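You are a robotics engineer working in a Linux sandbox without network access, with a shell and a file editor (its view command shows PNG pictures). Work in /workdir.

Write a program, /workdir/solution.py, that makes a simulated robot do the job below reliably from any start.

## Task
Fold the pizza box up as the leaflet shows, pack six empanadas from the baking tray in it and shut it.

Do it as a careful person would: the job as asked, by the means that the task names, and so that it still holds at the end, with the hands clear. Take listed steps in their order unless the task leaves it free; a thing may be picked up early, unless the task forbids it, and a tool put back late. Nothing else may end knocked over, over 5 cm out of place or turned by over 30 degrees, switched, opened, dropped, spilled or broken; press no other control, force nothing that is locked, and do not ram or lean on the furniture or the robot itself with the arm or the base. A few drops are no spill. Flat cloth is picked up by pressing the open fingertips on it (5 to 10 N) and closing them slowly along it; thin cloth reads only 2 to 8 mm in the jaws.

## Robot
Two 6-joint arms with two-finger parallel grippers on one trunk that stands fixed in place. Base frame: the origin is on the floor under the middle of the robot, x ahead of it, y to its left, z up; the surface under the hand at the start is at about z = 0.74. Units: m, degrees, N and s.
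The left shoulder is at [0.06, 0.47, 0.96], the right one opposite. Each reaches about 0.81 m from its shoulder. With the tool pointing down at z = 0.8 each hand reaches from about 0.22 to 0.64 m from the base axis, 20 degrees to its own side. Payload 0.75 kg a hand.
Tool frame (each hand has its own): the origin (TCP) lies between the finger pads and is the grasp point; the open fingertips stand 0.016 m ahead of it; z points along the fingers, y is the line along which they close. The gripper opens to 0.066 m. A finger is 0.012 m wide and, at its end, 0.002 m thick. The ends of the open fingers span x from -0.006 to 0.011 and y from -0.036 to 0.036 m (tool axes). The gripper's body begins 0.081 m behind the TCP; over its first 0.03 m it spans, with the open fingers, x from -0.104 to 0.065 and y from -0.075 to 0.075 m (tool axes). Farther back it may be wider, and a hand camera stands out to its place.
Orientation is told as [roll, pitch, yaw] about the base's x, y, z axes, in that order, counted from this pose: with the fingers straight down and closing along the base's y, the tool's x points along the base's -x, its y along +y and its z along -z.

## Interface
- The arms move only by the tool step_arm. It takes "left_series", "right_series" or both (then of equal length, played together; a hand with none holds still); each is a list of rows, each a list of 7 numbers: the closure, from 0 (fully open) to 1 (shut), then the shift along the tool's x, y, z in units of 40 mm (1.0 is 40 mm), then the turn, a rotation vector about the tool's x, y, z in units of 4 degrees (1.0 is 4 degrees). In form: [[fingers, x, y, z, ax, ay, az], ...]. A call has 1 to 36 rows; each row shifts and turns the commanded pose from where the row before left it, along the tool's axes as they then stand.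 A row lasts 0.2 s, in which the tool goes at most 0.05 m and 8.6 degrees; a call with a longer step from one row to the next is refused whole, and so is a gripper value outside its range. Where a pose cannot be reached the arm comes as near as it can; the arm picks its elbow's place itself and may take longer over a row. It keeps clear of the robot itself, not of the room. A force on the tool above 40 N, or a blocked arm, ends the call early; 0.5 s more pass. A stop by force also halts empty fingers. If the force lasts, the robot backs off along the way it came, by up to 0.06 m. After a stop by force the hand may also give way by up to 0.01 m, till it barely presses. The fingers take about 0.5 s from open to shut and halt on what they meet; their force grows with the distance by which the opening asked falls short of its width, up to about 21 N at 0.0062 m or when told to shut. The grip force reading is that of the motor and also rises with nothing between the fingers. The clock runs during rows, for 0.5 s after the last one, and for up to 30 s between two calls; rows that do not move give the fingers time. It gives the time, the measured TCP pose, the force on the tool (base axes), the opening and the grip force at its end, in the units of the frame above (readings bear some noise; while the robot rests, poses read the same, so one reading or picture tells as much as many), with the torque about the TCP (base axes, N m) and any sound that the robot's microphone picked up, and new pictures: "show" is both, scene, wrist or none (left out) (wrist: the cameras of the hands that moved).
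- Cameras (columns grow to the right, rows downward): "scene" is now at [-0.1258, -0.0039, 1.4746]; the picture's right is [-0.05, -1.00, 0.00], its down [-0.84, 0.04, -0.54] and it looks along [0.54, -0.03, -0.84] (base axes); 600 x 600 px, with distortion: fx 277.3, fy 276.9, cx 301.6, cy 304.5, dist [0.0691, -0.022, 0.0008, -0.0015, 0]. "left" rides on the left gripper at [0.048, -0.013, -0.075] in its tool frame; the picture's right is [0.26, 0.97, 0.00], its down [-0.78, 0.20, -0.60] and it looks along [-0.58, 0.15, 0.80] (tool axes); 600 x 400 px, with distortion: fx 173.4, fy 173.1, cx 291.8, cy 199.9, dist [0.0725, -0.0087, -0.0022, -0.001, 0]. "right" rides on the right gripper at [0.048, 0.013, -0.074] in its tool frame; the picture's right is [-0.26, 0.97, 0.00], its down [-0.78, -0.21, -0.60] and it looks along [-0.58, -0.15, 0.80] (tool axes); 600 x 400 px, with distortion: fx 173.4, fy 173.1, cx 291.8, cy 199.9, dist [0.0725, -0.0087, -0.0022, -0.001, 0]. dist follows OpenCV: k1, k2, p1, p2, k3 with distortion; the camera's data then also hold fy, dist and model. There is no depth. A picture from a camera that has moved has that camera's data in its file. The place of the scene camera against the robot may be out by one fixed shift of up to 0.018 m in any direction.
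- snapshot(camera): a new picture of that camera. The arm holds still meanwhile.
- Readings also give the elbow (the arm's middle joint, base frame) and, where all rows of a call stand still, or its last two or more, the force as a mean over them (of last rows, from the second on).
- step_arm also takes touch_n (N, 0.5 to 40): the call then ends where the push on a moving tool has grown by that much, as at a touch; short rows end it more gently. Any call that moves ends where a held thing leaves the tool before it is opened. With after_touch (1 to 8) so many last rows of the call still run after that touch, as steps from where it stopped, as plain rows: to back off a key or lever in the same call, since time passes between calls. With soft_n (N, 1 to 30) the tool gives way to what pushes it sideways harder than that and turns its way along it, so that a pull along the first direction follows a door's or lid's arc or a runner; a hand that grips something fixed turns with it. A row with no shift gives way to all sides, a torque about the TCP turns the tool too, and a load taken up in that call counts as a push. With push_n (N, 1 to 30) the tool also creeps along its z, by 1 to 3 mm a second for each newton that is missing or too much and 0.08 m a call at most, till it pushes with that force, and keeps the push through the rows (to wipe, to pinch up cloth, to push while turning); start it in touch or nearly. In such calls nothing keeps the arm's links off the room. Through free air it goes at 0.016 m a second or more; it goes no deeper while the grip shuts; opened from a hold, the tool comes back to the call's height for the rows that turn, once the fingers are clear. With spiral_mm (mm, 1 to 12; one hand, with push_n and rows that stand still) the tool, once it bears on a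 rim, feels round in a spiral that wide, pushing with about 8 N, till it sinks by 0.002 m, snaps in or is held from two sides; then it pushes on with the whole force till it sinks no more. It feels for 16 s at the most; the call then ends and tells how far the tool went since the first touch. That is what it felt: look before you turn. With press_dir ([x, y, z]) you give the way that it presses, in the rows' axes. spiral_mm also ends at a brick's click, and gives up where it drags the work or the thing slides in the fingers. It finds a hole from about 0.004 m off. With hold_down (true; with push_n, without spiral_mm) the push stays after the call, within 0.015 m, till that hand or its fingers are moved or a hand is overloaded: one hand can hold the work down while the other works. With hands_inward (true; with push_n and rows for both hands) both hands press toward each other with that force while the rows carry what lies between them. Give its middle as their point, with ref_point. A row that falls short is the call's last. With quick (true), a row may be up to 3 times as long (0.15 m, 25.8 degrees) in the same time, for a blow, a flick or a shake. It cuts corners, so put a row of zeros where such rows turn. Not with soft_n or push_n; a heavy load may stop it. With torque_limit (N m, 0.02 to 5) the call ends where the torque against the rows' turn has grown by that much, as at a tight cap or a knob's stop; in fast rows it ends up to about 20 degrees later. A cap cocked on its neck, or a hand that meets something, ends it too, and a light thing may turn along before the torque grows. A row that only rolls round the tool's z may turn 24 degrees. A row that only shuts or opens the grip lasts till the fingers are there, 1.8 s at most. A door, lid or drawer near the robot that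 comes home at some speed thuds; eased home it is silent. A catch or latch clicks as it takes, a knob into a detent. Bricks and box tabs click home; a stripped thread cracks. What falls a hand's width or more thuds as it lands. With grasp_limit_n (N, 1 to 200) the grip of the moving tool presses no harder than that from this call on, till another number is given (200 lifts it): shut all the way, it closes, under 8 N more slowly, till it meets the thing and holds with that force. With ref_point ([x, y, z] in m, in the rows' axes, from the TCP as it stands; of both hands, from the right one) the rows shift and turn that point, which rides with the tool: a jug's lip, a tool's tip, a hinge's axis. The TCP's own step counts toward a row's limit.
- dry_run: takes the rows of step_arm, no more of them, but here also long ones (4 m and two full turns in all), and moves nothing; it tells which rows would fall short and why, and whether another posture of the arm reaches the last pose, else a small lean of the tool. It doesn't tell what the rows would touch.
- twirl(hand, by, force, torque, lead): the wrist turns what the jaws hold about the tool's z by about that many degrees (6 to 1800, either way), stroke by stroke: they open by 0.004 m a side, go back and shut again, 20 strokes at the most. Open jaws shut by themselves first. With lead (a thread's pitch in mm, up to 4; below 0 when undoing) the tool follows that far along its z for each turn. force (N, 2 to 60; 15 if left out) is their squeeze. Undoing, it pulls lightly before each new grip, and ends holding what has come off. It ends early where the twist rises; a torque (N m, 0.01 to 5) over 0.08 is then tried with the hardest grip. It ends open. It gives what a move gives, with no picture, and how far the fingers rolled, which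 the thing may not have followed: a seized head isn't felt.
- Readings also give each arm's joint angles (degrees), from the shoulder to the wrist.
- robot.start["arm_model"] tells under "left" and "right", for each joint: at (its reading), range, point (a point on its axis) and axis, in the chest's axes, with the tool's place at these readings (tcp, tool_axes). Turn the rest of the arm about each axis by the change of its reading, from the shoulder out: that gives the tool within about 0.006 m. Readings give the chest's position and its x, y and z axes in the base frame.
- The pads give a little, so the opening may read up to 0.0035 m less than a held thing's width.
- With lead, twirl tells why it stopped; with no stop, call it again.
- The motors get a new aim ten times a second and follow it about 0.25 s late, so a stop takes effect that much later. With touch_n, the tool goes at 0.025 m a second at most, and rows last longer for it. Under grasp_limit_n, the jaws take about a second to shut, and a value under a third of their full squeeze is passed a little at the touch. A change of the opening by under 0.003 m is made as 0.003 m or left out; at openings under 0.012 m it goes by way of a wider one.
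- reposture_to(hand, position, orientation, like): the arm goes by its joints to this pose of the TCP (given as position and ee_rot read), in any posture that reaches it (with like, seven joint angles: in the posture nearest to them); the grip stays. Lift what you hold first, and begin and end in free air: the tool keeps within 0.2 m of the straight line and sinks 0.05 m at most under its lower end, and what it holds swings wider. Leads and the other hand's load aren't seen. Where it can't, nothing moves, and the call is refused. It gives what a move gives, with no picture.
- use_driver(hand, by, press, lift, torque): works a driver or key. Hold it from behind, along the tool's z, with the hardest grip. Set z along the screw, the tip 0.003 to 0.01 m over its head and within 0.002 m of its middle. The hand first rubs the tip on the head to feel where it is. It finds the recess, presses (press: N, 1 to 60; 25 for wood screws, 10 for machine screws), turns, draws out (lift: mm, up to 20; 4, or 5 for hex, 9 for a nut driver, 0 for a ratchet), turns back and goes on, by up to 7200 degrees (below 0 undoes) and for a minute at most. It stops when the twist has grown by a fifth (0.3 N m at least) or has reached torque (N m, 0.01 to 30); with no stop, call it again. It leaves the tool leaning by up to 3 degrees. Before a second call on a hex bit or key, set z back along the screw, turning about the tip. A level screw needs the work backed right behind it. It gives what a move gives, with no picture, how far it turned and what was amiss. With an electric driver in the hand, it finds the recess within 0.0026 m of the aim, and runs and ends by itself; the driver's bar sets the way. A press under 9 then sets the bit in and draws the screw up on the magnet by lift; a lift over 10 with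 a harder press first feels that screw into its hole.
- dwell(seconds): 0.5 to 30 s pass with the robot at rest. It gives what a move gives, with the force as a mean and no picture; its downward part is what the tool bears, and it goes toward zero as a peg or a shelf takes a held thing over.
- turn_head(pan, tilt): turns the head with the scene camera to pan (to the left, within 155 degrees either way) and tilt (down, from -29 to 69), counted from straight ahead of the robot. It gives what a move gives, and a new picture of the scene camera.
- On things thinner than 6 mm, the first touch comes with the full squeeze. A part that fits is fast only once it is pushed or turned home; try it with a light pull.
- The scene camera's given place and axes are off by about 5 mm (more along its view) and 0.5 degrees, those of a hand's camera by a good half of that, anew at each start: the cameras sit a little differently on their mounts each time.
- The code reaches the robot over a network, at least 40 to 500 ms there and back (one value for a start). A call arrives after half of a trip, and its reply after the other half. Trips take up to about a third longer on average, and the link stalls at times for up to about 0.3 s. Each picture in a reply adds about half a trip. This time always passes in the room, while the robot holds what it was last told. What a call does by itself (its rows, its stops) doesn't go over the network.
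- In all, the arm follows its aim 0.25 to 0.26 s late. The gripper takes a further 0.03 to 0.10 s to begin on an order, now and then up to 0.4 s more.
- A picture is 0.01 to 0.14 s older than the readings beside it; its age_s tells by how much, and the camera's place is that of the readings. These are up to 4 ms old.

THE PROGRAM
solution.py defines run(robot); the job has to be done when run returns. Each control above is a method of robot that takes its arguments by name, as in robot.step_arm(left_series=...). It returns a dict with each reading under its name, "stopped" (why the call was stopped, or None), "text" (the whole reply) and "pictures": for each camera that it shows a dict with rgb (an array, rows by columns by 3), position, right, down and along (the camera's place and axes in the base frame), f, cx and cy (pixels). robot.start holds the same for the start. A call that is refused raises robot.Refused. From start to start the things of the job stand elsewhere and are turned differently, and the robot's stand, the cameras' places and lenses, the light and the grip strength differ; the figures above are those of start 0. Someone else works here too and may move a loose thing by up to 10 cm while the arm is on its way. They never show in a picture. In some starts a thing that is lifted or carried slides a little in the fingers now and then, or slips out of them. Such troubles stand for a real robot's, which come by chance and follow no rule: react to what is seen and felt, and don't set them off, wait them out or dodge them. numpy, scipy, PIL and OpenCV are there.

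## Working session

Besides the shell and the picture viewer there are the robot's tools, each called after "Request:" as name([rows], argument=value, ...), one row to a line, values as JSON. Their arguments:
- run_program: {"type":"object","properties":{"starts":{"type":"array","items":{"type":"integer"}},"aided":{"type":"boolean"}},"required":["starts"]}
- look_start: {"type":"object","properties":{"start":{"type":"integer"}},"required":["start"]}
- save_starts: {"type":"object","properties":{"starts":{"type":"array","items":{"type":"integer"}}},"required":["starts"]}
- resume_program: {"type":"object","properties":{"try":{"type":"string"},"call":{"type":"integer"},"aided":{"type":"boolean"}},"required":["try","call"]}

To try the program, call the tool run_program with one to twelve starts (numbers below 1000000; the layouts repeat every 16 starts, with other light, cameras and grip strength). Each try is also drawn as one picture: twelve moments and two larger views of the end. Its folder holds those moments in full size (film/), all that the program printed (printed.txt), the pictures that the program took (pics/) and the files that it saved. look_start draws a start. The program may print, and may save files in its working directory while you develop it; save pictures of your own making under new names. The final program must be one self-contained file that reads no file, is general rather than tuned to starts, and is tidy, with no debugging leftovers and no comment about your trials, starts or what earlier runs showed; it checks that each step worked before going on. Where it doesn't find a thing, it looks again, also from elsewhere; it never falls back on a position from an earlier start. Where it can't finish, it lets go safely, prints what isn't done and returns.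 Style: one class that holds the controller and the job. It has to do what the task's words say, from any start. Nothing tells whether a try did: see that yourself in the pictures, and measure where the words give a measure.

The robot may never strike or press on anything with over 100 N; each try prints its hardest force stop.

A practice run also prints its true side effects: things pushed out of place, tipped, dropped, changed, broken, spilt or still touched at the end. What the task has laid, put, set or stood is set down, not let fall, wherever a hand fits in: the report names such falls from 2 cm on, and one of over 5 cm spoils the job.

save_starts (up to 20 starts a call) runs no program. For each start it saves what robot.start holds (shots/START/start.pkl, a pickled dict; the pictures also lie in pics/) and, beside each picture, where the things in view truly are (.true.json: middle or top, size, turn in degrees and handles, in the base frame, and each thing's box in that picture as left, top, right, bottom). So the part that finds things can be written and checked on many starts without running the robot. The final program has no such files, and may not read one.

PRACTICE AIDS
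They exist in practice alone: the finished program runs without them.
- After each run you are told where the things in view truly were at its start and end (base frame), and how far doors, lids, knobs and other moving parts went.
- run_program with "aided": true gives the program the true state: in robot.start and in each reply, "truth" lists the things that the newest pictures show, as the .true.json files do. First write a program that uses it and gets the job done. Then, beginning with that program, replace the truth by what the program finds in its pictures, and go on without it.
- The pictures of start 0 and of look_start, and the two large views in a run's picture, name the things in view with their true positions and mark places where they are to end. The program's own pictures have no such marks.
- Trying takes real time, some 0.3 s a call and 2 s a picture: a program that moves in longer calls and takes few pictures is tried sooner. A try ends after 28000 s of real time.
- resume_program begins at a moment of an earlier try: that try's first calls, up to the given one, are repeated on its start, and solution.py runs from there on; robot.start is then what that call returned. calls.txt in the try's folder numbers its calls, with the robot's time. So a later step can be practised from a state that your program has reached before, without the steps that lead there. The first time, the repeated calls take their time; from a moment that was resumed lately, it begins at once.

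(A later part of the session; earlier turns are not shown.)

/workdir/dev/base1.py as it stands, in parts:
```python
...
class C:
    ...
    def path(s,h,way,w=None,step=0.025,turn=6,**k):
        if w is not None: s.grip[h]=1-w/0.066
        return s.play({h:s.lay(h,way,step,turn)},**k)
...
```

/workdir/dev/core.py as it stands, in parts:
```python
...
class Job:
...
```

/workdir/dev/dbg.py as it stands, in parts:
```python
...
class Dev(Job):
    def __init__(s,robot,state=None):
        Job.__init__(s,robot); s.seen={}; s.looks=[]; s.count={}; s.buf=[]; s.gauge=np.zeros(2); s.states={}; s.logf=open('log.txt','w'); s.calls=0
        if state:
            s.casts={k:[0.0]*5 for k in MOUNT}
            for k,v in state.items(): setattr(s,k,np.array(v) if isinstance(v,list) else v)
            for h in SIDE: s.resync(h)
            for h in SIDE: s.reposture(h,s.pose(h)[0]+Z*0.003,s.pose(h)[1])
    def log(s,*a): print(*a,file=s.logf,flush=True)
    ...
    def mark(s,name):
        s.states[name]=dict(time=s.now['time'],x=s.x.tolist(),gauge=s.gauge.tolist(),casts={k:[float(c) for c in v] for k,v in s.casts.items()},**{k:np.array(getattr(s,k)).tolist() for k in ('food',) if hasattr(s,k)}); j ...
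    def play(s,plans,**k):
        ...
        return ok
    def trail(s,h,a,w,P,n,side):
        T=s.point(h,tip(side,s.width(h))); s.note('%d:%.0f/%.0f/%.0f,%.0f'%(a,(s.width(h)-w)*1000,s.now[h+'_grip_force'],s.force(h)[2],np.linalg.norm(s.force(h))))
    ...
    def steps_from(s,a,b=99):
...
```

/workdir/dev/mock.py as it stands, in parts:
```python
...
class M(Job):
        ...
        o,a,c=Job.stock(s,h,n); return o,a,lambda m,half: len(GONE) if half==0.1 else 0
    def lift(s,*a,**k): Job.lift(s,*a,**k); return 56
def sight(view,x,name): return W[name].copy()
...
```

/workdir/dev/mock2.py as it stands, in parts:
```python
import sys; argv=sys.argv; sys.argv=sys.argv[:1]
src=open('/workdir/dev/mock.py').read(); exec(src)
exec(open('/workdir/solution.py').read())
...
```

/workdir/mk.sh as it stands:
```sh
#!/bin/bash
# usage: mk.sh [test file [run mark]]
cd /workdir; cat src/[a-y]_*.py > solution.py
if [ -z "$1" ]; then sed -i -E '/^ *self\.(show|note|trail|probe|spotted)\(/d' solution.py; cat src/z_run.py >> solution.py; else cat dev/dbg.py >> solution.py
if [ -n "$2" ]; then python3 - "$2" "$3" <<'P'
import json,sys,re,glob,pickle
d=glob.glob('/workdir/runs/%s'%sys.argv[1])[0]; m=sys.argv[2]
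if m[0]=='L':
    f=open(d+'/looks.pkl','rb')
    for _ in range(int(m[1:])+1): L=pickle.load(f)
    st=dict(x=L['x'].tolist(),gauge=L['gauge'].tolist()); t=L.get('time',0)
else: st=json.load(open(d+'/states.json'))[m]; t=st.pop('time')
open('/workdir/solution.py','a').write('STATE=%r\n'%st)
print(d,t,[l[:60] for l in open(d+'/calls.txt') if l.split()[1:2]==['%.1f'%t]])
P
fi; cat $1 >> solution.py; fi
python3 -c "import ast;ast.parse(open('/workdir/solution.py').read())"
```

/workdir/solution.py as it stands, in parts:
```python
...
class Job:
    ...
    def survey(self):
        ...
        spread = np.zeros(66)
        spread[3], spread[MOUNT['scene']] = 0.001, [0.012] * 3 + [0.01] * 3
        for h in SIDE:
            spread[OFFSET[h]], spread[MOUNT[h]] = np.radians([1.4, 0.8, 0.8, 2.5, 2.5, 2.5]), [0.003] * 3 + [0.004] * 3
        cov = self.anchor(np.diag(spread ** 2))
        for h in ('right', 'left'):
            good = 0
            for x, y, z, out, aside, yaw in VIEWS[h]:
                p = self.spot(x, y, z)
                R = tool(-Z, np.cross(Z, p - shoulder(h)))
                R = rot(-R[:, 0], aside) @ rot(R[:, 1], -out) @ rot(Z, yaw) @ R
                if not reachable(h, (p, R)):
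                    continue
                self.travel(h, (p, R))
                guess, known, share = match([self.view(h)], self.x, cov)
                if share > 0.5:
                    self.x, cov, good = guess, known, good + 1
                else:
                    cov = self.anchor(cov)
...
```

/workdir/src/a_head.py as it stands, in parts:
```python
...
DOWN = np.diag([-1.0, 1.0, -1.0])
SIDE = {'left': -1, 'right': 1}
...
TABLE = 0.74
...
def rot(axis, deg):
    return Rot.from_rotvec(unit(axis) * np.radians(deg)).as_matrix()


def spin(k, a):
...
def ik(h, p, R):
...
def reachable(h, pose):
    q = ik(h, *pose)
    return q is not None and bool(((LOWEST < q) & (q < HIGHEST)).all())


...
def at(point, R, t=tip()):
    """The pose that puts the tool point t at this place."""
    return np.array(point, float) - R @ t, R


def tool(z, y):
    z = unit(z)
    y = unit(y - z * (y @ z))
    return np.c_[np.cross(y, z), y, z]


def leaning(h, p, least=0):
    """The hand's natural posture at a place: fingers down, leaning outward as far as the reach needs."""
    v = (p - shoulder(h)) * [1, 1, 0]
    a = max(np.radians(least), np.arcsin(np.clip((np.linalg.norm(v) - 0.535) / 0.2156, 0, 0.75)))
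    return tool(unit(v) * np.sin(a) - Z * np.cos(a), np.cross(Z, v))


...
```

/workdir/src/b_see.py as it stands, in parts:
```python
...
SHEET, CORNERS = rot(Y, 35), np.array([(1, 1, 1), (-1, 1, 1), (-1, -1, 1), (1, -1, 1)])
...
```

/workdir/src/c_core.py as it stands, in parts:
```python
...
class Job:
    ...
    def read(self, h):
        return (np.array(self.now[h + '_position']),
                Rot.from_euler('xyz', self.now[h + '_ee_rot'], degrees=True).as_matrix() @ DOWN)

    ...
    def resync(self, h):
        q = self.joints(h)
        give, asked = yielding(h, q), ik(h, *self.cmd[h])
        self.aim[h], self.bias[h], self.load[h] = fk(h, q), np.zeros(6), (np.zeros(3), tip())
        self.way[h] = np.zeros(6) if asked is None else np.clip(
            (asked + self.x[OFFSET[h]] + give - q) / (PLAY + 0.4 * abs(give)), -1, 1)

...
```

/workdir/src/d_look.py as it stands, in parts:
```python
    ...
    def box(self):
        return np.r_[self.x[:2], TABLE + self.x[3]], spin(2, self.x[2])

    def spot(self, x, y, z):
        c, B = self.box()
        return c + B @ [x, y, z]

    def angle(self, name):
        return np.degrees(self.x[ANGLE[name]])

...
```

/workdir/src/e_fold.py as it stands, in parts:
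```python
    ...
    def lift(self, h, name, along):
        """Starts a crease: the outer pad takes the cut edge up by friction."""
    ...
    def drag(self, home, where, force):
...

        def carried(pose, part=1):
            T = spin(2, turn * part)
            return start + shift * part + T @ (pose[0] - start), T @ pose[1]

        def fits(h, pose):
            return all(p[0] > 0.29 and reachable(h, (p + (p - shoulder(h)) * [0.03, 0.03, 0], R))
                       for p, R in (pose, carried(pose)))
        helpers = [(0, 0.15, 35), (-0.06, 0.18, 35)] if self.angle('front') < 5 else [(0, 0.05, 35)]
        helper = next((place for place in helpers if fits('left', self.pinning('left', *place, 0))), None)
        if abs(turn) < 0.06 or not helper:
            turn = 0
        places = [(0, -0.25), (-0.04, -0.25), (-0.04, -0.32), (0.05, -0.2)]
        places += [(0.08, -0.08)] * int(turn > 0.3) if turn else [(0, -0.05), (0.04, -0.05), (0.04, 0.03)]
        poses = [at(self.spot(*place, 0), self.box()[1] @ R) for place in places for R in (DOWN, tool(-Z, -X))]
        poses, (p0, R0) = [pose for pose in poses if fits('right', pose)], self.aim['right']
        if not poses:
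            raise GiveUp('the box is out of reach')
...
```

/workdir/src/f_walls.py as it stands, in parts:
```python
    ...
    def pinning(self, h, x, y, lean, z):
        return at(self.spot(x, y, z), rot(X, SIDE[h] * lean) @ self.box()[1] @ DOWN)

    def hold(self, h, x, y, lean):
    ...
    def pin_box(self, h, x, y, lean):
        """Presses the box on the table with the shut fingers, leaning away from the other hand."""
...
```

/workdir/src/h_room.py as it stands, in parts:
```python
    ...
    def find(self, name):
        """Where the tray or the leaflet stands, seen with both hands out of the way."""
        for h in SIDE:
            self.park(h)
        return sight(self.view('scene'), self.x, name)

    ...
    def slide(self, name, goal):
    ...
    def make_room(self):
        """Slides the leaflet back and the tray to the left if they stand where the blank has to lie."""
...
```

```bash
cd /workdir; python3 - <<'P'
import sys; sys.path.insert(0,'dev'); from sub import sub
sub('e_fold.py','''        helpers = [(0, 0.15, 35), (-0.06, 0.18, 35)] if self.angle('front') < 5 else [(0, 0.05, 35)]
''','''        helpers = [(-0.06, 0.18, None), (-0.06, 0.13, None)] * int(turn > 0.3) + [(0, 0.15, 35), (-0.06, 0.18, 35)]
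        helpers = helpers if self.angle('front') < 5 else [(0, 0.05, 35)]
''')
sub('f_walls.py','''        return at(self.spot(x, y, z), rot(X, SIDE[h] * lean) @ self.box()[1] @ DOWN)
''','''        p = self.spot(x, y, z)
        return at(p, rot(X, SIDE[h] * lean) @ self.box()[1] @ DOWN if lean else leaning(h, p, 30))
''')
P
cat > /tmp/m.py <<'P'
import re
s=open('/workdir/dev/mock.py').read()
s=s.replace("    def lift(s,","    def pin_box(s,h,*a): print('pin',h,a,s.x[:3].round(3),s.aim['right'][0].round(3)); Job.pin_box(s,h,*a)\n    def lift(s,")
exec(s)
P
python3 /tmp/m.py 1
```

```text
leaflet [ 0.628 -0.48  -0.768]
tray [0.557 0.22  0.82 ]
pin left (-0.06, 0.18, None) [ 0.304 -0.234 -0.785] [ 0.309 -0.349  0.758]
pin left (-0.06, 0.18, None) [ 0.361 -0.189 -0.365] [ 0.407 -0.293  0.758]
pin right (-0.02, -0.015, 32) [ 0.378 -0.113  0.   ] [ 0.36  -0.136  0.834]
pin left (0, 0.05, 30) [ 0.378 -0.113  0.   ] [ 0.33 -0.53  1.  ]
pin left (0, -0.01, 30) [ 0.355 -0.015  0.   ] [ 0.31  -0.438  0.88 ]
tray [0.557 0.095 0.82 ]
leaflet [ 0.499 -0.356 -0.768]
1 calls 901 rows 4459 pics 216 {'right': 18, 'left': 19, 'scene': 4}
   survey>travel left deck [0.224 0.023 0.838]
   make_room>bring>drag left reach [0.36  0.037 0.754] [-55.  39.  11.   2.  11.  -3.]
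   front_ears>sweep near 0.168
```

```bash
cd /workdir; for a in 24 18; do sed -i -E "s/leaning\(h, p, [0-9]+\)\)$/leaning(h, p, $a))/" src/f_walls.py; grep -n "leaning(h, p" src/f_walls.py; python3 /tmp/m.py 1 | grep -v "^pin right\|tray \[\|leaflet \["; done
```

```text
5:        return at(p, rot(X, SIDE[h] * lean) @ self.box()[1] @ DOWN if lean else leaning(h, p, 24))
pin left (-0.06, 0.18, None) [ 0.304 -0.234 -0.785] [ 0.309 -0.349  0.758]
pin left (-0.06, 0.18, None) [ 0.361 -0.189 -0.365] [ 0.407 -0.293  0.758]
pin left (0, 0.05, 30) [ 0.378 -0.113  0.   ] [ 0.33 -0.53  1.  ]
pin left (0, -0.01, 30) [ 0.355 -0.015  0.   ] [ 0.31  -0.438  0.88 ]
1 calls 901 rows 4460 pics 216 {'right': 18, 'left': 19, 'scene': 4}
   survey>travel left deck [0.224 0.023 0.838]
   front_ears>sweep near 0.168
5:        return at(p, rot(X, SIDE[h] * lean) @ self.box()[1] @ DOWN if lean else leaning(h, p, 18))
pin left (-0.06, 0.18, None) [ 0.304 -0.234 -0.785] [ 0.309 -0.349  0.758]
pin left (-0.06, 0.18, None) [ 0.361 -0.189 -0.365] [ 0.407 -0.293  0.758]
pin left (0, 0.05, 30) [ 0.378 -0.113  0.   ] [ 0.33 -0.53  1.  ]
pin left (0, -0.01, 30) [ 0.355 -0.015  0.   ] [ 0.31  -0.438  0.88 ]
1 calls 900 rows 4459 pics 216 {'right': 18, 'left': 19, 'scene': 4}
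   survey>travel left deck [0.224 0.023 0.838]
   front_ears>sweep near 0.168
```

```bash
cd /workdir; sed -i -E "s/leaning\(h, p, 18\)\)$/leaning(h, p, 22))/" src/f_walls.py
python3 - <<'P'
import sys; sys.path.insert(0,'dev')
s=open('dev/dbg.py').read()
s=s.replace("**{k:np.array(getattr(s,k)).tolist() for k in ('food',) if hasattr(s,k)})","places={k:v.tolist() for k,v in s.places.items()})")
s=s.replace("            for h in SIDE: s.resync(h)\n","            s.places={k:np.array(v) for k,v in s.places.items()}\n            for h in SIDE: s.resync(h)\n",1)
s=s.replace("    def trail(s,","""    def find(s,name):
        p=Job.find(s,name); t=s.seen.get({'tray':'baking tray','leaflet':'box leaflet'}[name])
        s.log('find',name,'t%.0f'%s.now['time'],None if p is None else (p*[1000,1000,57.3]).round(),t and (t['centre'],t['yaw'],t.get('tilt'),round(t['t'])),*s.buf); s.buf=[]; return p
    def trail(s,""")
open('dev/dbg.py','w').write(s)
open('dev/t.py','w').write('''STATE=None; PROBE=False
def run(robot):
    s=Dev(robot); s.steps_from(0,0)
    try:
        yaw=s.x[2]; bring,survey=s.bring,s.survey
        s.bring=s.survey=lambda *a:None
        s.make_room(); s.mark('away')
        for name,place in reversed(s.places.items()): s.slide(name,place)
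        s.mark('back'); del s.bring,s.survey
    except Exception as e:
        import traceback; s.log('ERROR',traceback.format_exc()[-900:]); return
    s.steps_from(1,1)
''')
P
./mk.sh dev/t.py
```

```text
(no output)
```

Request:
run_program(starts=[17,33,49,65], aided=true)

```text
start 17: the program ran to its end; ended at 198 s after 94 calls; force stops 0; side effects: none; picture: runs/096_start17/film.png
truly, at the start (base frame, m): pizza box middle [0.304, -0.234, 0.741], turned 135.0 degrees; empanada middle [0.584, 0.068, 0.757], turned 51.0 degrees; pizza box inside top [0.303, -0.235, 0.743], turned 135.0 degrees; empanada middle [0.588, 0.183, 0.757], turned -138.0 degrees; empanada middle [0.47, 0.058, 0.757], turned 44.0 degrees; empanada middle [0.643, 0.131, 0.757], turned -127.0 degrees; empanada middle [0.529, 0.121, 0.757], turned -130.0 degrees; empanada middle [0.525, 0.006, 0.757], turned -140.0 degrees; pizza box front wall middle [0.4, -0.137, 0.741], turned to -0.0 degrees (shut 90.0, open 0.0); pizza box wall top middle [0.42, -0.117, 0.741], turned to 0.0 degrees (shut 90.0, open 0.0); pizza box inner wall middle [0.439, -0.098, 0.741], turned to 0.0 degrees (shut 90.0, open 0.0); pizza box right front ear middle [0.308, -0.044, 0.741], turned to -0.0 degrees (shut 90.0, open 0.0); pizza box left front ear middle [0.494, -0.229, 0.741], turned to -0.0 degrees (shut 90.0, open 0.0); pizza box right side middle [0.211, -0.141, 0.741], turned to 0.0 degrees (shut 90.0, open 0.0); pizza box left side middle [0.397, -0.326, 0.741], turned to 0.0 degrees (shut 90.0, open 0.0); pizza box back wall middle [0.207, -0.33, 0.741], turned to -0.0 degrees (shut 90.0, open 0.0)
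truly, at the end (base frame, m): pizza box middle [0.304, -0.234, 0.741], turned 135.0 degrees; empanada middle [0.587, 0.077, 0.757], turned 52.0 degrees; pizza box inside top [0.303, -0.235, 0.743], turned 135.0 degrees; empanada middle [0.588, 0.192, 0.757], turned -137.0 degrees; empanada middle [0.473, 0.065, 0.757], turned 45.0 degrees; empanada middle [0.645, 0.141, 0.757], turned -126.0 degrees; empanada middle [0.531, 0.129, 0.757], turned -129.0 degrees; empanada middle [0.529, 0.014, 0.757], turned -139.0 degrees; pizza box left back ear middle [0.3, -0.422, 0.741], turned to 0.0 degrees (shut 90.0, open 0.0); pizza box left lid wing middle [0.198, -0.511, 0.741], turned to 0.0 degrees (shut 90.0, open 0.0); pizza box left side middle [0.397, -0.326, 0.741], turned to 0.0 degrees (shut 90.0, open 0.0); pizza box back wall middle [0.207, -0.33, 0.741], turned to -0.0 degrees (shut 90.0, open 0.0); pizza box lid middle [0.115, -0.423, 0.741], turned to 0.0 degrees (shut 90.0, open 0.0); box leaflet middle [0.706, -0.543, 0.873], turned -129.0 degrees; pizza box left front ear middle [0.494, -0.229, 0.741], turned to -0.0 degrees (shut 90.0, open 0.0); pizza box right lid wing middle [0.027, -0.339, 0.741], turned to 0.0 degrees (shut 90.0, open 0.0)
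truly, parts that move: pizza box front wall turns from 90 (shut) to 0 (open) degrees: -0 at the start, -0 to -0 on the way, -0 at the end; pizza box wall top turns from 90 (shut) to 0 (open) degrees: 0 at the start, 0 to 0 on the way, 0 at the end; pizza box inner wall turns from 90 (shut) to 0 (open) degrees: 0 at the start, 0 to 0 on the way, 0 at the end; pizza box right front ear turns from 90 (shut) to 0 (open) degrees: -0 at the start, -0 to -0 on the way, -0 at the end; pizza box left front ear turns from 90 (shut) to 0 (open) degrees: -0 at the start, -0 to -0 on the way, -0 at the end; pizza box right side turns from 90 (shut) to 0 (open) degrees: 0 at the start, 0 to 0 on the way, 0 at the end; pizza box left side turns from 90 (shut) to 0 (open) degrees: 0 at the start, 0 to 0 on the way, 0 at the end; pizza box back wall turns from 90 (shut) to 0 (open) degrees: -0 at the start, -0 to -0 on the way, -0 at the end

start 33: the program ran to its end; ended at 148 s after 63 calls; force stops 0; side effects: none; picture: runs/096_start33/film.png
truly, at the start (base frame, m): pizza box middle [0.304, -0.234, 0.741], turned 135.0 degrees; empanada middle [0.584, 0.068, 0.757], turned 51.0 degrees; pizza box inside top [0.303, -0.235, 0.743], turned 135.0 degrees; empanada middle [0.588, 0.183, 0.757], turned -138.0 degrees; empanada middle [0.47, 0.058, 0.757], turned 44.0 degrees; empanada middle [0.643, 0.131, 0.757], turned -127.0 degrees; empanada middle [0.529, 0.121, 0.757], turned -130.0 degrees; empanada middle [0.525, 0.006, 0.757], turned -140.0 degrees; pizza box right side middle [0.211, -0.141, 0.741], turned to 0.0 degrees (shut 90.0, open 0.0); pizza box right front ear middle [0.308, -0.044, 0.741], turned to -0.0 degrees (shut 90.0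, open 0.0); pizza box front wall middle [0.4, -0.137, 0.741], turned to -0.0 degrees (shut 90.0, open 0.0); pizza box wall top middle [0.42, -0.117, 0.741], turned to 0.0 degrees (shut 90.0, open 0.0); pizza box inner wall middle [0.439, -0.098, 0.741], turned to 0.0 degrees (shut 90.0, open 0.0); pizza box back wall middle [0.207, -0.33, 0.741], turned to -0.0 degrees (shut 90.0, open 0.0); pizza box left side middle [0.397, -0.326, 0.741], turned to 0.0 degrees (shut 90.0, open 0.0); pizza box left front ear middle [0.494, -0.229, 0.741], turned to -0.0 degrees (shut 90.0, open 0.0)
truly, at the end (base frame, m): pizza box middle [0.304, -0.234, 0.741], turned 135.0 degrees; empanada middle [0.584, 0.068, 0.757], turned 51.0 degrees; pizza box inside top [0.303, -0.235, 0.743], turned 135.0 degrees; empanada middle [0.588, 0.183, 0.757], turned -138.0 degrees; empanada middle [0.47, 0.058, 0.757], turned 44.0 degrees; empanada middle [0.643, 0.131, 0.757], turned -127.0 degrees; empanada middle [0.529, 0.121, 0.757], turned -130.0 degrees; empanada middle [0.525, 0.006, 0.757], turned -140.0 degrees; pizza box left back ear middle [0.3, -0.422, 0.741], turned to 0.0 degrees (shut 90.0, open 0.0); pizza box left lid wing middle [0.198, -0.511, 0.741], turned to 0.0 degrees (shut 90.0, open 0.0); pizza box left side middle [0.397, -0.326, 0.741], turned to 0.0 degrees (shut 90.0, open 0.0); pizza box back wall middle [0.207, -0.33, 0.741], turned to -0.0 degrees (shut 90.0, open 0.0); pizza box lid middle [0.115, -0.423, 0.741], turned to 0.0 degrees (shut 90.0, open 0.0); pizza box lid flap middle [0.025, -0.512, 0.741], turned to 0.0 degrees (shut 90.0, open 0.0); box leaflet middle [0.701, -0.542, 0.873], turned -128.0 degrees; pizza box left front ear middle [0.494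, -0.229, 0.741], turned to -0.0 degrees (shut 90.0, open 0.0)
truly, parts that move: pizza box right side turns from 90 (shut) to 0 (open) degrees: 0 at the start, 0 to 0 on the way, 0 at the end; pizza box right front ear turns from 90 (shut) to 0 (open) degrees: -0 at the start, -0 to -0 on the way, -0 at the end; pizza box front wall turns from 90 (shut) to 0 (open) degrees: -0 at the start, -0 to -0 on the way, -0 at the end; pizza box wall top turns from 90 (shut) to 0 (open) degrees: 0 at the start, 0 to 0 on the way, 0 at the end; pizza box inner wall turns from 90 (shut) to 0 (open) degrees: 0 at the start, 0 to 0 on the way, 0 at the end; pizza box back wall turns from 90 (shut) to 0 (open) degrees: -0 at the start, -0 to -0 on the way, -0 at the end; pizza box left side turns from 90 (shut) to 0 (open) degrees: 0 at the start, 0 to 0 on the way, 0 at the end; pizza box left front ear turns from 90 (shut) to 0 (open) degrees: -0 at the start, -0 to -0 on the way, -0 at the end

start 49: the program ran to its end; ended at 178 s after 92 calls; force stops 0; side effects: none; picture: runs/096_start49/film.png
truly, at the start (base frame, m): pizza box middle [0.304, -0.234, 0.741], turned 135.0 degrees; empanada middle [0.584, 0.068, 0.757], turned 51.0 degrees; pizza box inside top [0.303, -0.235, 0.743], turned 135.0 degrees; empanada middle [0.588, 0.183, 0.757], turned -138.0 degrees; empanada middle [0.47, 0.058, 0.757], turned 44.0 degrees; empanada middle [0.643, 0.131, 0.757], turned -127.0 degrees; empanada middle [0.529, 0.121, 0.757], turned -130.0 degrees; empanada middle [0.525, 0.006, 0.757], turned -140.0 degrees; pizza box front wall middle [0.4, -0.137, 0.741], turned to -0.0 degrees (shut 90.0, open 0.0); pizza box right front ear middle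 [0.308, -0.044, 0.741], turned to -0.0 degrees (shut 90.0, open 0.0); pizza box wall top middle [0.42, -0.117, 0.741], turned to 0.0 degrees (shut 90.0, open 0.0); baking tray middle [0.557, 0.095, 0.746], turned 137.0 degrees; pizza box right side middle [0.211, -0.141, 0.741], turned to 0.0 degrees (shut 90.0, open 0.0); pizza box inner wall middle [0.439, -0.098, 0.741], turned to 0.0 degrees (shut 90.0, open 0.0); pizza box left front ear middle [0.494, -0.229, 0.741], turned to -0.0 degrees (shut 90.0, open 0.0); pizza box left side middle [0.397, -0.326, 0.741], turned to 0.0 degrees (shut 90.0, open 0.0)
truly, at the end (base frame, m): pizza box middle [0.304, -0.234, 0.741], turned 135.0 degrees; empanada middle [0.59, 0.071, 0.757], turned 51.0 degrees; pizza box inside top [0.303, -0.235, 0.743], turned 135.0 degrees; empanada middle [0.593, 0.186, 0.757], turned -138.0 degrees; empanada middle [0.476, 0.06, 0.757], turned 44.0 degrees; empanada middle [0.648, 0.134, 0.757], turned -127.0 degrees; empanada middle [0.534, 0.123, 0.757], turned -130.0 degrees; empanada middle [0.531, 0.008, 0.757], turned -140.0 degrees; pizza box left back ear middle [0.3, -0.422, 0.741], turned to 0.0 degrees (shut 90.0, open 0.0); pizza box left lid wing middle [0.198, -0.511, 0.741], turned to 0.0 degrees (shut 90.0, open 0.0); pizza box left side middle [0.397, -0.326, 0.741], turned to 0.0 degrees (shut 90.0, open 0.0); pizza box back wall middle [0.207, -0.33, 0.741], turned to -0.0 degrees (shut 90.0, open 0.0); pizza box lid middle [0.115, -0.423, 0.741], turned to 0.0 degrees (shut 90.0, open 0.0); box leaflet middle [0.704, -0.541, 0.873], turned -129.0 degrees; pizza box left front ear middle [0.494, -0.229, 0.741], turned to -0.0 degrees (shut 90.0, open 0.0); pizza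 box right lid wing middle [0.027, -0.339, 0.741], turned to 0.0 degrees (shut 90.0, open 0.0)
truly, parts that move: pizza box front wall turns from 90 (shut) to 0 (open) degrees: -0 at the start, -0 to -0 on the way, -0 at the end; pizza box right front ear turns from 90 (shut) to 0 (open) degrees: -0 at the start, -0 to -0 on the way, -0 at the end; pizza box wall top turns from 90 (shut) to 0 (open) degrees: 0 at the start, 0 to 0 on the way, 0 at the end; pizza box right side turns from 90 (shut) to 0 (open) degrees: 0 at the start, 0 to 0 on the way, 0 at the end; pizza box inner wall turns from 90 (shut) to 0 (open) degrees: 0 at the start, 0 to 0 on the way, 0 at the end; pizza box left front ear turns from 90 (shut) to 0 (open) degrees: -0 at the start, -0 to -0 on the way, -0 at the end; pizza box left side turns from 90 (shut) to 0 (open) degrees: 0 at the start, 0 to 0 on the way, 0 at the end; pizza box back wall turns from 90 (shut) to 0 (open) degrees: -0 at the start, -0 to -0 on the way, -0 at the end

start 65: the program ran to its end; ended at 100 s after 51 calls; force stops 0; side effects: none; picture: runs/096_start65/film.png
truly, at the start (base frame, m): pizza box middle [0.304, -0.234, 0.741], turned 135.0 degrees; empanada middle [0.584, 0.068, 0.757], turned 51.0 degrees; pizza box inside top [0.303, -0.235, 0.743], turned 135.0 degrees; empanada middle [0.588, 0.183, 0.757], turned -138.0 degrees; empanada middle [0.47, 0.058, 0.757], turned 44.0 degrees; empanada middle [0.643, 0.131, 0.757], turned -127.0 degrees; empanada middle [0.529, 0.121, 0.757], turned -130.0 degrees; empanada middle [0.525, 0.006, 0.757], turned -140.0 degrees; pizza box front wall middle [0.4, -0.137, 0.741], turned to -0.0 degrees (shut 90.0, open 0.0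); pizza box right front ear middle [0.308, -0.044, 0.741], turned to -0.0 degrees (shut 90.0, open 0.0); baking tray middle [0.557, 0.095, 0.746], turned 137.0 degrees; pizza box wall top middle [0.42, -0.117, 0.741], turned to 0.0 degrees (shut 90.0, open 0.0); pizza box right side middle [0.211, -0.141, 0.741], turned to 0.0 degrees (shut 90.0, open 0.0); pizza box inner wall middle [0.439, -0.098, 0.741], turned to 0.0 degrees (shut 90.0, open 0.0); pizza box left front ear middle [0.494, -0.229, 0.741], turned to -0.0 degrees (shut 90.0, open 0.0); pizza box left side middle [0.397, -0.326, 0.741], turned to 0.0 degrees (shut 90.0, open 0.0)
truly, at the end (base frame, m): pizza box middle [0.304, -0.234, 0.741], turned 135.0 degrees; empanada middle [0.584, 0.068, 0.757], turned 51.0 degrees; pizza box inside top [0.303, -0.235, 0.743], turned 135.0 degrees; empanada middle [0.588, 0.183, 0.757], turned -138.0 degrees; empanada middle [0.47, 0.058, 0.757], turned 44.0 degrees; empanada middle [0.643, 0.131, 0.757], turned -127.0 degrees; empanada middle [0.529, 0.121, 0.757], turned -130.0 degrees; empanada middle [0.525, 0.006, 0.757], turned -140.0 degrees; pizza box left back ear middle [0.3, -0.422, 0.741], turned to 0.0 degrees (shut 90.0, open 0.0); pizza box left lid wing middle [0.198, -0.511, 0.741], turned to 0.0 degrees (shut 90.0, open 0.0); box leaflet middle [0.568, -0.423, 0.873], turned -134.0 degrees; pizza box left side middle [0.397, -0.326, 0.741], turned to 0.0 degrees (shut 90.0, open 0.0); pizza box back wall middle [0.207, -0.33, 0.741], turned to -0.0 degrees (shut 90.0, open 0.0); pizza box lid middle [0.115, -0.423, 0.741], turned to 0.0 degrees (shut 90.0, open 0.0); pizza box lid flap middle [0.025, -0.512, 0.741], turned to 0.0 degrees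 (shut 90.0, open 0.0); pizza box left front ear middle [0.494, -0.229, 0.741], turned to -0.0 degrees (shut 90.0, open 0.0)
truly, parts that move: pizza box front wall turns from 90 (shut) to 0 (open) degrees: -0 at the start, -0 to -0 on the way, -0 at the end; pizza box right front ear turns from 90 (shut) to 0 (open) degrees: -0 at the start, -0 to -0 on the way, -0 at the end; pizza box wall top turns from 90 (shut) to 0 (open) degrees: 0 at the start, 0 to 0 on the way, 0 at the end; pizza box right side turns from 90 (shut) to 0 (open) degrees: 0 at the start, 0 to 0 on the way, 0 at the end; pizza box inner wall turns from 90 (shut) to 0 (open) degrees: 0 at the start, 0 to 0 on the way, 0 at the end; pizza box left front ear turns from 90 (shut) to 0 (open) degrees: -0 at the start, -0 to -0 on the way, -0 at the end; pizza box left side turns from 90 (shut) to 0 (open) degrees: 0 at the start, 0 to 0 on the way, 0 at the end; pizza box back wall turns from 90 (shut) to 0 (open) degrees: -0 at the start, -0 to -0 on the way, -0 at the end
```

```bash
cd /workdir; for s in 17 33 49 65; do echo == $s; cat runs/096_start$s/log.txt | cut -c1-260; done
```

```text
== 17
find leaflet t8 [ 530. -365.  -43.] ([0.568, -0.423, 0.873], -134.0, 0, 8)
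survey [0.3 7.6] [-1.7  0.6 -0.2  6.8  1.3 -0.5] [-0.4 -0.2  0.1  2.2 -0.8  0.2] [-1.  -0.8 -0.8] [-3.6  0.2  1.2] [ -9.5   6.4 -14.5] 0.4 cast -0.10 -0.03 -0.04
   
== 0 t=104.4
   
find leaflet t104 [ 505. -355.  -42.] ([0.568, -0.423, 0.873], -134.0, 0, 104)
find leaflet t104 [ 505. -355.  -42.] ([0.568, -0.423, 0.873], -134.0, 0, 104)
    leaflet r tip (314 -124 103) err (0 1 -0) F (-4 2 4) w3.5/0 g20 leaflet [ 0.505      -0.355      -0.73303829]
    slid r tip (487 -114 104) err (2 1 1) F (-11 10 5) w3.6/0 g21
find leaflet t141 [ 640. -480.  -38.] ([0.706, -0.543, 0.873], -129.0, 0, 141)
find tray t141 [555. 100.  46.] ([0.557, 0.095, 0.746], 137.0, 0, 98) leaflet [ 0.64       -0.48       -0.66322512]
find tray t141 [555. 100.  46.] ([0.557, 0.095, 0.746], 137.0, 0, 98)
    tray l tip (-54 384 4) err (0 -0 -0) F (11 -9 9) w0.0/0 g26 tray [0.555      0.1        0.80285146]
    slid l tip (-141 468 3) err (-2 0 -1) F (6 -7 10) w0.0/0 g26
find tray t169 [560. 220.  44.] ([0.557, 0.095, 0.746], 137.0, 0, 98)
    tray [0.56       0.22       0.76794487]
L0 t169 0.61 (304 -226 -44.9) e(0 -0 0) 
== away t=169.2
find tray t169 [560. 215.  43.] ([0.557, 0.095, 0.746], 137.0, 0, 98)
    tray l tip (-132 471 3) err (1 -1 -1) F (3 -3 13) w0.0/0 g25 tray [0.56       0.215      0.75049158]
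    slid l tip (-56 397 4) err (7 8 0) F (-7 12 15) w0.0/0 g26
find tray t197 [555. 110.  47.] ([0.557, 0.095, 0.746], 137.0, 0, 98)
find leaflet t197 [ 640. -480.  -38.] ([0.706, -0.543, 0.873], -129.0, 0, 197) tray [0.555      0.11       0.82030475]
ERROR Traceback (most recent call last):
  File "solution.py", line 1737, in run
    for name,place in reversed(s.places.items()): s.slide(name,place)
                                                  ~~~~~~~^^^^^^^^^^^^
  File "solution.py", line 1436, in slide
    (self.slide_tray if name == 'tray' else self.slide_leaflet)(place, goal, force)
    ~~~~~~~~~~~~~~~~~~~~~~~~~~~~~~~~~~~~~~~~~~~~~~~~~~~~~~~~~~~^^^^^^^^^^^^^^^^^^^^
  File "solution.py", line 1416, in slide_leaflet
    raise GiveUp('the leaflet is out of reach')
<run_path>.GiveUp: the leaflet is out of reach

== 33
find leaflet t7 [ 510. -350.  -42.] ([0.568, -0.423, 0.873], -134.0, 0, 7)
survey [0.4 5.8] [-1.7  0.6 -0.1  6.8  1.2 -0.8] [-0.  -0.2  0.2  2.2 -0.9  0.2] [-3.8  1.   4.9] [-0.4  2.2 -0.7] [ -2.6  -2.3 -11.1] -0.0 cast -0.05 0.03 0.02
   
== 0 t=109.9
   
find leaflet t110 [ 505. -350.  -42.] ([0.568, -0.423, 0.873], -134.0, 0, 110)
find leaflet t110 [ 510. -350.  -43.] ([0.568, -0.423, 0.873], -134.0, 0, 110)
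    leaflet r tip (305 -119 104) err (-2 4 0) F (-2 -0 6) w3.7/0 g24 leaflet [ 0.51       -0.35       -0.75049158]
    slid r tip (482 -112 105) err (2 4 1) F (-7 8 6) w3.7/0 g23
find leaflet t147 [ 635. -480.  -36.] ([0.701, -0.542, 0.873], -128.0, 0, 147)
ERROR Traceback (most recent call last):
  File "solution.py", line 1736, in run
    s.make_room(); s.mark('away')
    ~~~~~~~~~~~^^
  File "solution.py", line 1451, in make_room
    self.slide(name, place + shift)
    ~~~~~~~~~~^^^^^^^^^^^^^^^^^^^^^
  File "solution.py", line 1436, in slide
    (self.slide_tray if name == 'tray' else self.slide_leaflet)(place, goal, force)
    ~~~~~~~~~~~~~~~~~~~~~~~~~~~~~~~~~~~~~~~~~~~~~~~~~~~~~~~~~~~^^^^^^^^^^^^^^^^^^^^
  File "solution.py", line 1416, in slide_leaflet
    raise GiveUp('the leaflet is out of reach')
<run_path>.GiveUp: the leaflet is out of reach

== 49
find leaflet t7 [ 505. -355.  -43.] ([0.568, -0.423, 0.873], -134.0, 0, 7)
survey [-0.2  6.2] [-1.5  0.6 -0.1  6.7  1.3 -0.8] [-0.2 -0.2  0.3  2.2 -0.9  0.4] [ 1.2  0.4 -4.5] [ 0.8 -0.5 -2.2] [  0.4  -2.  -13.9] 0.1 cast -0.15 -0.05 -0.13
   
== 0 t=94.9
   
find leaflet t95 [ 505. -355.  -42.] ([0.568, -0.423, 0.873], -134.0, 0, 95)
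find leaflet t95 [ 505. -355.  -42.] ([0.568, -0.423, 0.873], -134.0, 0, 95)
    leaflet r tip (307 -124 106) err (-4 5 2) F (-5 -1 8) w3.4/0 g32 leaflet [ 0.505      -0.355      -0.73303829]
    slid r tip (484 -115 107) err (1 3 3) F (-12 10 9) w3.4/0 g33
find leaflet t129 [ 640. -475.  -38.] ([0.704, -0.541, 0.873], -129.0, 0, 129)
find tray t129 [550. 100.  47.] ([0.557, 0.095, 0.746], 137.0, 0, 89) leaflet [ 0.64       -0.475      -0.66322512]
find tray t129 [550. 100.  47.] ([0.557, 0.095, 0.746], 137.0, 0, 89)
    tray l tip (-54 383 3) err (1 -1 -0) F (3 -4 14) w0.0/0 g23 tray [0.55       0.1        0.82030475]
    slid l tip (-142 469 3) err (-1 -3 -1) F (7 -9 9) w0.0/0 g23
find tray t153 [555. 225.  44.] ([0.557, 0.095, 0.746], 137.0, 0, 89)
    tray [0.555      0.225      0.76794487]
L0 t153 0.65 (304 -228 -44.6) e(0 0 0) 
== away t=153.0
find tray t153 [555. 225.  44.] ([0.557, 0.095, 0.746], 137.0, 0, 89)
    tray l tip (-140 476 3) err (1 -0 -1) F (-5 1 18) w0.0/0 g25 tray [0.555      0.225      0.76794487]
    slid l tip (-57 394 3) err (8 8 0) F (-6 12 17) w0.0/0 g25
find tray t177 [555. 105.  47.] ([0.557, 0.095, 0.746], 137.0, 0, 89)
find leaflet t177 [ 640. -475.  -38.] ([0.704, -0.541, 0.873], -129.0, 0, 177) tray [0.555      0.105      0.82030475]
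ERROR Traceback (most recent call last):
  File "solution.py", line 1737, in run
    for name,place in reversed(s.places.items()): s.slide(name,place)
                                                  ~~~~~~~^^^^^^^^^^^^
  File "solution.py", line 1436, in slide
    (self.slide_tray if name == 'tray' else self.slide_leaflet)(place, goal, force)
    ~~~~~~~~~~~~~~~~~~~~~~~~~~~~~~~~~~~~~~~~~~~~~~~~~~~~~~~~~~~^^^^^^^^^^^^^^^^^^^^
  File "solution.py", line 1416, in slide_leaflet
    raise GiveUp('the leaflet is out of reach')
<run_path>.GiveUp: the leaflet is out of reach

== 65
find leaflet t8 [ 525. -340.  -43.] ([0.568, -0.423, 0.873], -134.0, 0, 8)
survey [0.6 6.6] [-1.4  0.6 -0.2  6.8  1.3 -0.7] [-0.1 -0.2  0.1  2.2 -0.8  0.4] [ 0.9  4.4 -0. ] [0.8 0.1 0.1] [ -7.7  -6.6 -10.5] 0.3 cast -0.13 -0.01 -0.09
   
== 0 t=98.2
   
find leaflet t98 [ 510. -350.  -43.] ([0.568, -0.423, 0.873], -134.0, 0, 98)
find leaflet t98 [ 675. -505.   15.] ([0.568, -0.423, 0.873], -134.0, 0, 98)
ERROR Traceback (most recent call last):
  File "solution.py", line 1736, in run
    s.make_room(); s.mark('away')
    ~~~~~~~~~~~^^
  File "solution.py", line 1451, in make_room
    self.slide(name, place + shift)
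    ~~~~~~~~~~^^^^^^^^^^^^^^^^^^^^^
  File "solution.py", line 1436, in slide
    (self.slide_tray if name == 'tray' else self.slide_leaflet)(place, goal, force)
    ~~~~~~~~~~~~~~~~~~~~~~~~~~~~~~~~~~~~~~~~~~~~~~~~~~~~~~~~~~~^^^^^^^^^^^^^^^^^^^^
  File "solution.py", line 1416, in slide_leaflet
    raise GiveUp('the leaflet is out of reach')
<run_path>.GiveUp: the leaflet is out of reach
```

View /workdir/runs/096_start17/film.png

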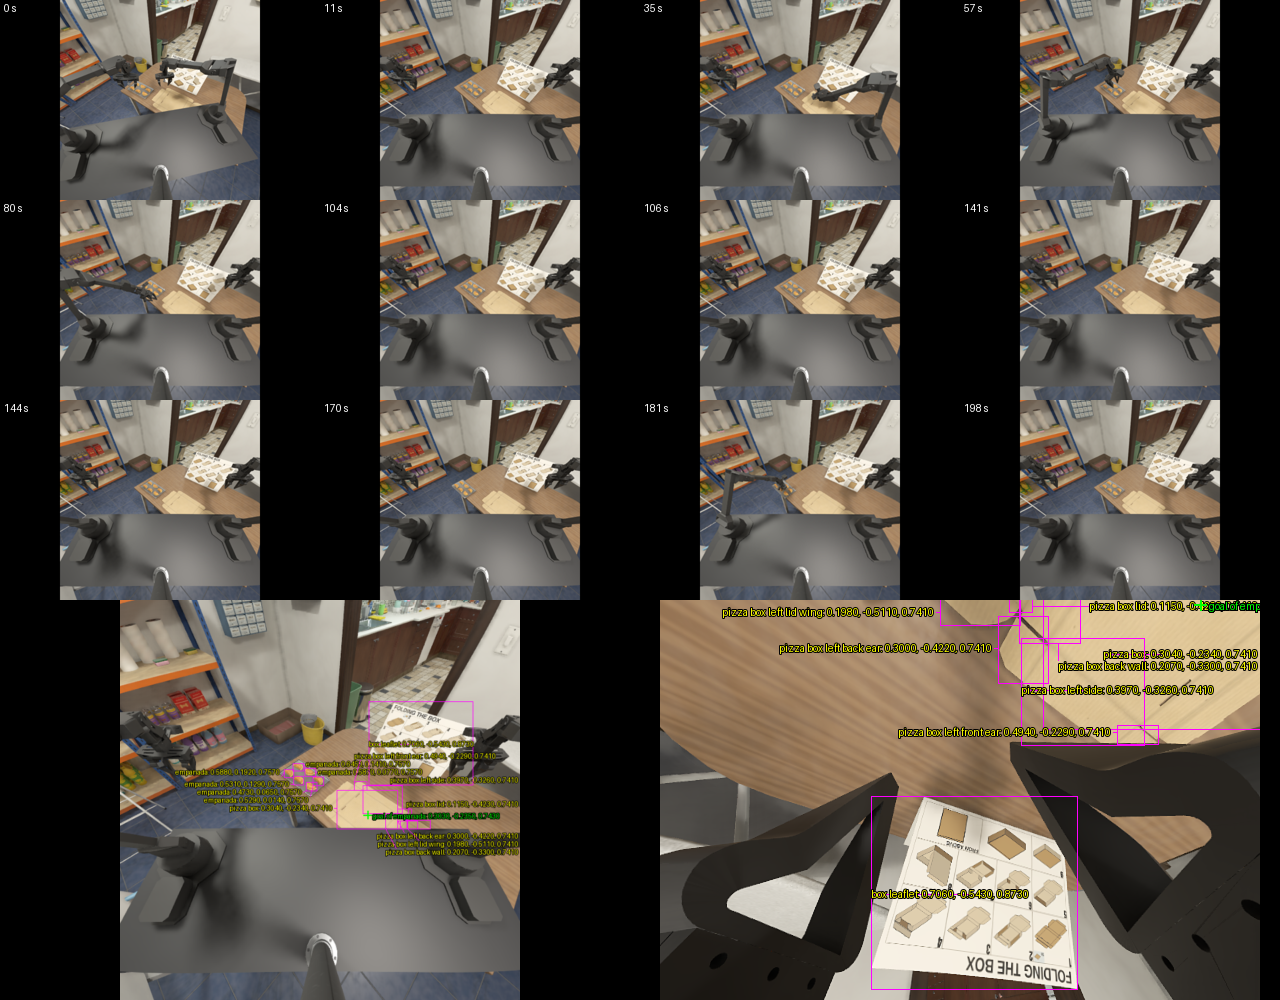

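```bash
cd /workdir; ls runs/096_start65/pics | tail -8; cat dev/t_sight.py; cat dev/top.py | head -30; cat > /tmp/r.py <<'P'
import glob
exec(''.join(open(f).read() for f in sorted(glob.glob('/workdir/src/[a-y]_*.py'))))
h='right'
for place in (np.array([0.505,-0.355,-0.733]),np.array([0.64,-0.48,-0.66]),np.array([0.635,-0.48,-0.62])):
  for up in (0.13,0.1):
    for slope in (0,10,20,28,36):
        x,y,turn=place
        B = spin(2, turn) @ SHEET
        z = B @ rot(X, -slope) @ Y
        out=[]
        for off in (0.13,0.1,0.07,0):
            P=np.array([x, y, TABLE]) + B @ [0, -0.195, up] - z * off, tool(z, B @ X)
            q=ik(h,*P); out.append((reachable(h,P),None if q is None else np.degrees(q).round().astype(int).tolist()))
        print(place,up,slope,*out)
P
python3 /tmp/r.py
```

```text
059_left.json
059_left.png
063_scene.json
063_scene.png
064_scene.json
064_scene.png
065_scene.json
065_scene.png
import sys,glob,os,time
sys.path.insert(0,'dev')
from top import *
TR={}
for k in range(16):
    T=[t for g in glob.glob(f'shots/{k}/pics/*.true.json') for t in json.load(open(g))['things']]
    TR[k]=[t for t in T if t['name']=='baking tray'][:1],[t for t in T if t['name']=='pizza box'][0]
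TR[1]=[dict(centre=[0.557,0.095],yaw=137)],TR[1][1]
def one(d):
    st=int(d.split('start')[1]); fs=sorted(glob.glob(d+'/pics/*_scene.png'),key=lambda f:int(os.path.basename(f).split('_')[0]))
    if len(fs)<3 or int(os.path.basename(fs[2]).split('_')[0])>12: return None
    f=fs[2] if st%16!=1 else fs[3]
    x=np.r_[0.42,-0.1,np.zeros(64)]; pic=load(f); v=prepare('scene',pic); v=prepare('scene',pic,None,colour_cast(v,x))
    x=locate(v,x,np.radians(np.arange(-180,180,4))); off=x[:2]-TR[st%16][1]['centre'][:2]
    t0=time.time()
    L,sl=sight(v,x,'leaflet')
    E=pastries(crust(v,x)); c=np.median([e[0][:2] for e in E],0)
    T,st_=sight(v,x,'tray')
    tr=TR[st%16][0]
    return '%3d L%2d box %.0f leaf (%.3f %.3f %.0f) %.2f  n%d tray %.2f '%(st,st%16,np.degrees(x[2]),*(L[:2]-off),np.degrees(L[2]),sl,len(E),st_)+('err %.0f %.0f %.0f'%(*(T[:2]-off-tr[0]['centre'][:2])*1000,(np.degrees(T[2])-tr[0]['yaw'])%180-90) if tr else '')+' %.1fs'%(time.time()-t0)
from multiprocessing import Pool
ds=sorted(sum((glob.glob('runs/%s_start*'%k) for k in sys.argv[1:]),[]),key=lambda d:int(d.split('start')[1])%16)
for r in Pool(2).map(one,ds):
    if r: print(r)
import glob,sys,json,pickle
exec(''.join(open(f).read() for f in sorted(glob.glob('/workdir/src/[ab]_*.py'))))
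from PIL import Image
def load(f):
    d=json.load(open(f[:-3]+'json')); d['rgb']=np.array(Image.open(f).convert('RGB')); return d
def top(f,z=TABLE,cell=0.00125):
    v=prepare('scene',load(f)); im=from_above(v,np.zeros(66),v['rgb'],z,cell)[::-1,::-1].copy()
    for x in np.arange(0.1,0.85,0.1):
        r=int((0.85-x)/cell); cv2.line(im,(0,r),(im.shape[1],r),(0,255,255),1); cv2.putText(im,'%.1f'%x,(2,r-2),0,0.45,(0,255,255))
    for y in np.arange(-0.7,0.65,0.1):
        c=int((0.65-y)/cell); cv2.line(im,(c,0),(c,im.shape[0]),(0,255,255),1); cv2.putText(im,'%.1f'%y,(c+2,12),0,0.45,(0,255,255))
    return im
if __name__=='__main__': Image.fromarray(top(sys.argv[1])).save('/tmp/a.png')
[ 0.505 -0.355 -0.733] 0.13 0 (True, [-65, 45, 25, 68, 98, 53]) (True, [-61, 45, 27, 72, 96, 52]) (True, [-56, 44, 29, 77, 94, 51]) (True, [-44, 44, 31, 88, 91, 50])
[ 0.505 -0.355 -0.733] 0.13 10 (True, [-63, 39, 21, 63, 96, 62]) (True, [-59, 39, 24, 66, 93, 61]) (True, [-54, 39, 26, 70, 90, 59]) (True, [-43, 39, 29, 80, 85, 57])
[ 0.505 -0.355 -0.733] 0.13 20 (True, [-59, 35, 16, 57, 94, 70]) (True, [-56, 35, 19, 60, 91, 69]) (True, [-52, 35, 22, 63, 88, 68]) (True, [-42, 36, 26, 72, 81, 65])
[ 0.505 -0.355 -0.733] 0.13 28 (True, [-56, 33, 11, 53, 94, 77]) (True, [-53, 32, 15, 55, 91, 76]) (True, [-49, 33, 18, 58, 87, 74]) (True, [-40, 34, 23, 65, 79, 71])
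[ 0.505 -0.355 -0.733] 0.13 36 (True, [-52, 31, 6, 48, 95, 83]) (True, [-49, 31, 10, 50, 91, 82]) (True, [-46, 31, 13, 52, 87, 81]) (True, [-38, 33, 19, 58, 78, 77])
[ 0.505 -0.355 -0.733] 0.1 0 (True, [-66, 49, 26, 66, 96, 48]) (True, [-62, 48, 29, 71, 94, 47]) (True, [-57, 48, 31, 76, 93, 46]) (True, [-44, 48, 33, 88, 90, 44])
[ 0.505 -0.355 -0.733] 0.1 10 (True, [-64, 42, 23, 62, 93, 57]) (True, [-59, 42, 26, 66, 91, 55]) (True, [-55, 42, 28, 70, 88, 54]) (True, [-43, 43, 31, 81, 84, 51])
[ 0.505 -0.355 -0.733] 0.1 20 (True, [-60, 37, 19, 57, 92, 66]) (True, [-56, 37, 22, 60, 88, 64]) (True, [-52, 37, 25, 63, 85, 63]) (True, [-42, 39, 28, 73, 79, 59])
[ 0.505 -0.355 -0.733] 0.1 28 (True, [-56, 34, 15, 52, 91, 72]) (True, [-53, 34, 19, 55, 88, 71]) (True, [-49, 34, 22, 58, 84, 69]) (True, [-40, 37, 26, 66, 77, 66])
[ 0.505 -0.355 -0.733] 0.1 36 (True, [-53, 32, 11, 47, 92, 79]) (True, [-49, 32, 15, 49, 87, 78]) (True, [-46, 32, 18, 52, 83, 76]) (True, [-38, 35, 23, 59, 75, 72])
[ 0.64 -0.48 -0.66] 0.13 0 (False, [-56, 73, -44, 81, 106, 95]) (False, [-53, 71, -39, 82, 103, 93]) (False, [-50, 69, -35, 83, 100, 91]) (False, [-43, 67, -30, 87, 94, 89])
[ 0.64 -0.48 -0.66] 0.13 10 (False, [-55, 78, -64, 76, 109, 107]) (False, [-52, 73, -53, 75, 105, 102]) (False, [-49, 70, -46, 75, 102, 99]) (False, [-42, 67, -37, 78, 95, 95])
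[ 0.64 -0.48 -0.66] 0.13 20 (False, None) (False, None) (False, [-47, 75, -65, 69, 107, 110]) (False, [-41, 68, -46, 69, 97, 101])
[ 0.64 -0.48 -0.66] 0.13 28 (False, None) (False, None) (False, None) (False, [-40, 71, -56, 63, 101, 107])
[ 0.64 -0.48 -0.66] 0.13 36 (False, None) (False, None) (False, None) (False, None)
[ 0.64 -0.48 -0.66] 0.1 0 (False, [-57, 73, -38, 79, 105, 89]) (False, [-54, 71, -33, 80, 102, 87]) (False, [-50, 69, -30, 82, 100, 85]) (False, [-43, 67, -25, 87, 94, 83])
[ 0.64 -0.48 -0.66] 0.1 10 (False, [-55, 74, -50, 73, 107, 98]) (False, [-52, 71, -43, 73, 104, 95]) (False, [-49, 69, -38, 74, 101, 92]) (False, [-42, 67, -31, 77, 94, 89])
[ 0.64 -0.48 -0.66] 0.1 20 (False, None) (False, [-50, 74, -59, 67, 108, 104]) (False, [-48, 70, -50, 66, 103, 100]) (False, [-41, 67, -38, 68, 95, 95])
[ 0.64 -0.48 -0.66] 0.1 28 (False, None) (False, None) (False, [-46, 75, -65, 62, 108, 108]) (False, [-40, 68, -44, 61, 97, 99])
[ 0.64 -0.48 -0.66] 0.1 36 (False, None) (False, None) (False, None) (False, [-39, 70, -53, 55, 101, 104])
[ 0.635 -0.48  -0.62 ] 0.13 0 (False, [-55, 79, -56, 82, 108, 101]) (False, [-53, 75, -48, 82, 105, 97]) (False, [-50, 72, -43, 83, 102, 95]) (False, [-43, 69, -36, 86, 96, 92])
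[ 0.635 -0.48  -0.62 ] 0.13 10 (False, None) (False, [-51, 83, -73, 78, 110, 112]) (False, [-49, 75, -57, 76, 105, 104]) (False, [-42, 70, -44, 77, 97, 98])
[ 0.635 -0.48  -0.62 ] 0.13 20 (False, None) (False, None) (False, None) (False, [-41, 73, -55, 69, 101, 105])
[ 0.635 -0.48  -0.62 ] 0.13 28 (False, None) (False, None) (False, None) (False, [-40, 79, -72, 64, 107, 113])
[ 0.635 -0.48  -0.62 ] 0.13 36 (False, None) (False, None) (False, None) (False, None)
[ 0.635 -0.48  -0.62 ] 0.1 0 (False, [-56, 77, -48, 80, 108, 94]) (False, [-53, 74, -41, 80, 105, 91]) (False, [-50, 72, -37, 81, 102, 89]) (False, [-43, 69, -30, 85, 96, 86])
[ 0.635 -0.48  -0.62 ] 0.1 10 (False, [-54, 82, -68, 75, 112, 107]) (False, [-52, 76, -54, 74, 107, 100]) (False, [-49, 73, -47, 74, 103, 96]) (False, [-42, 69, -37, 76, 96, 91])
[ 0.635 -0.48  -0.62 ] 0.1 20 (False, None) (False, None) (False, [-47, 77, -63, 67, 108, 106]) (False, [-41, 70, -44, 68, 98, 97])
[ 0.635 -0.48  -0.62 ] 0.1 28 (False, None) (False, None) (False, None) (False, [-40, 72, -52, 61, 101, 102])
[ 0.635 -0.48  -0.62 ] 0.1 36 (False, None) (False, None) (False, None) (False, [-38, 75, -64, 55, 106, 108])
```

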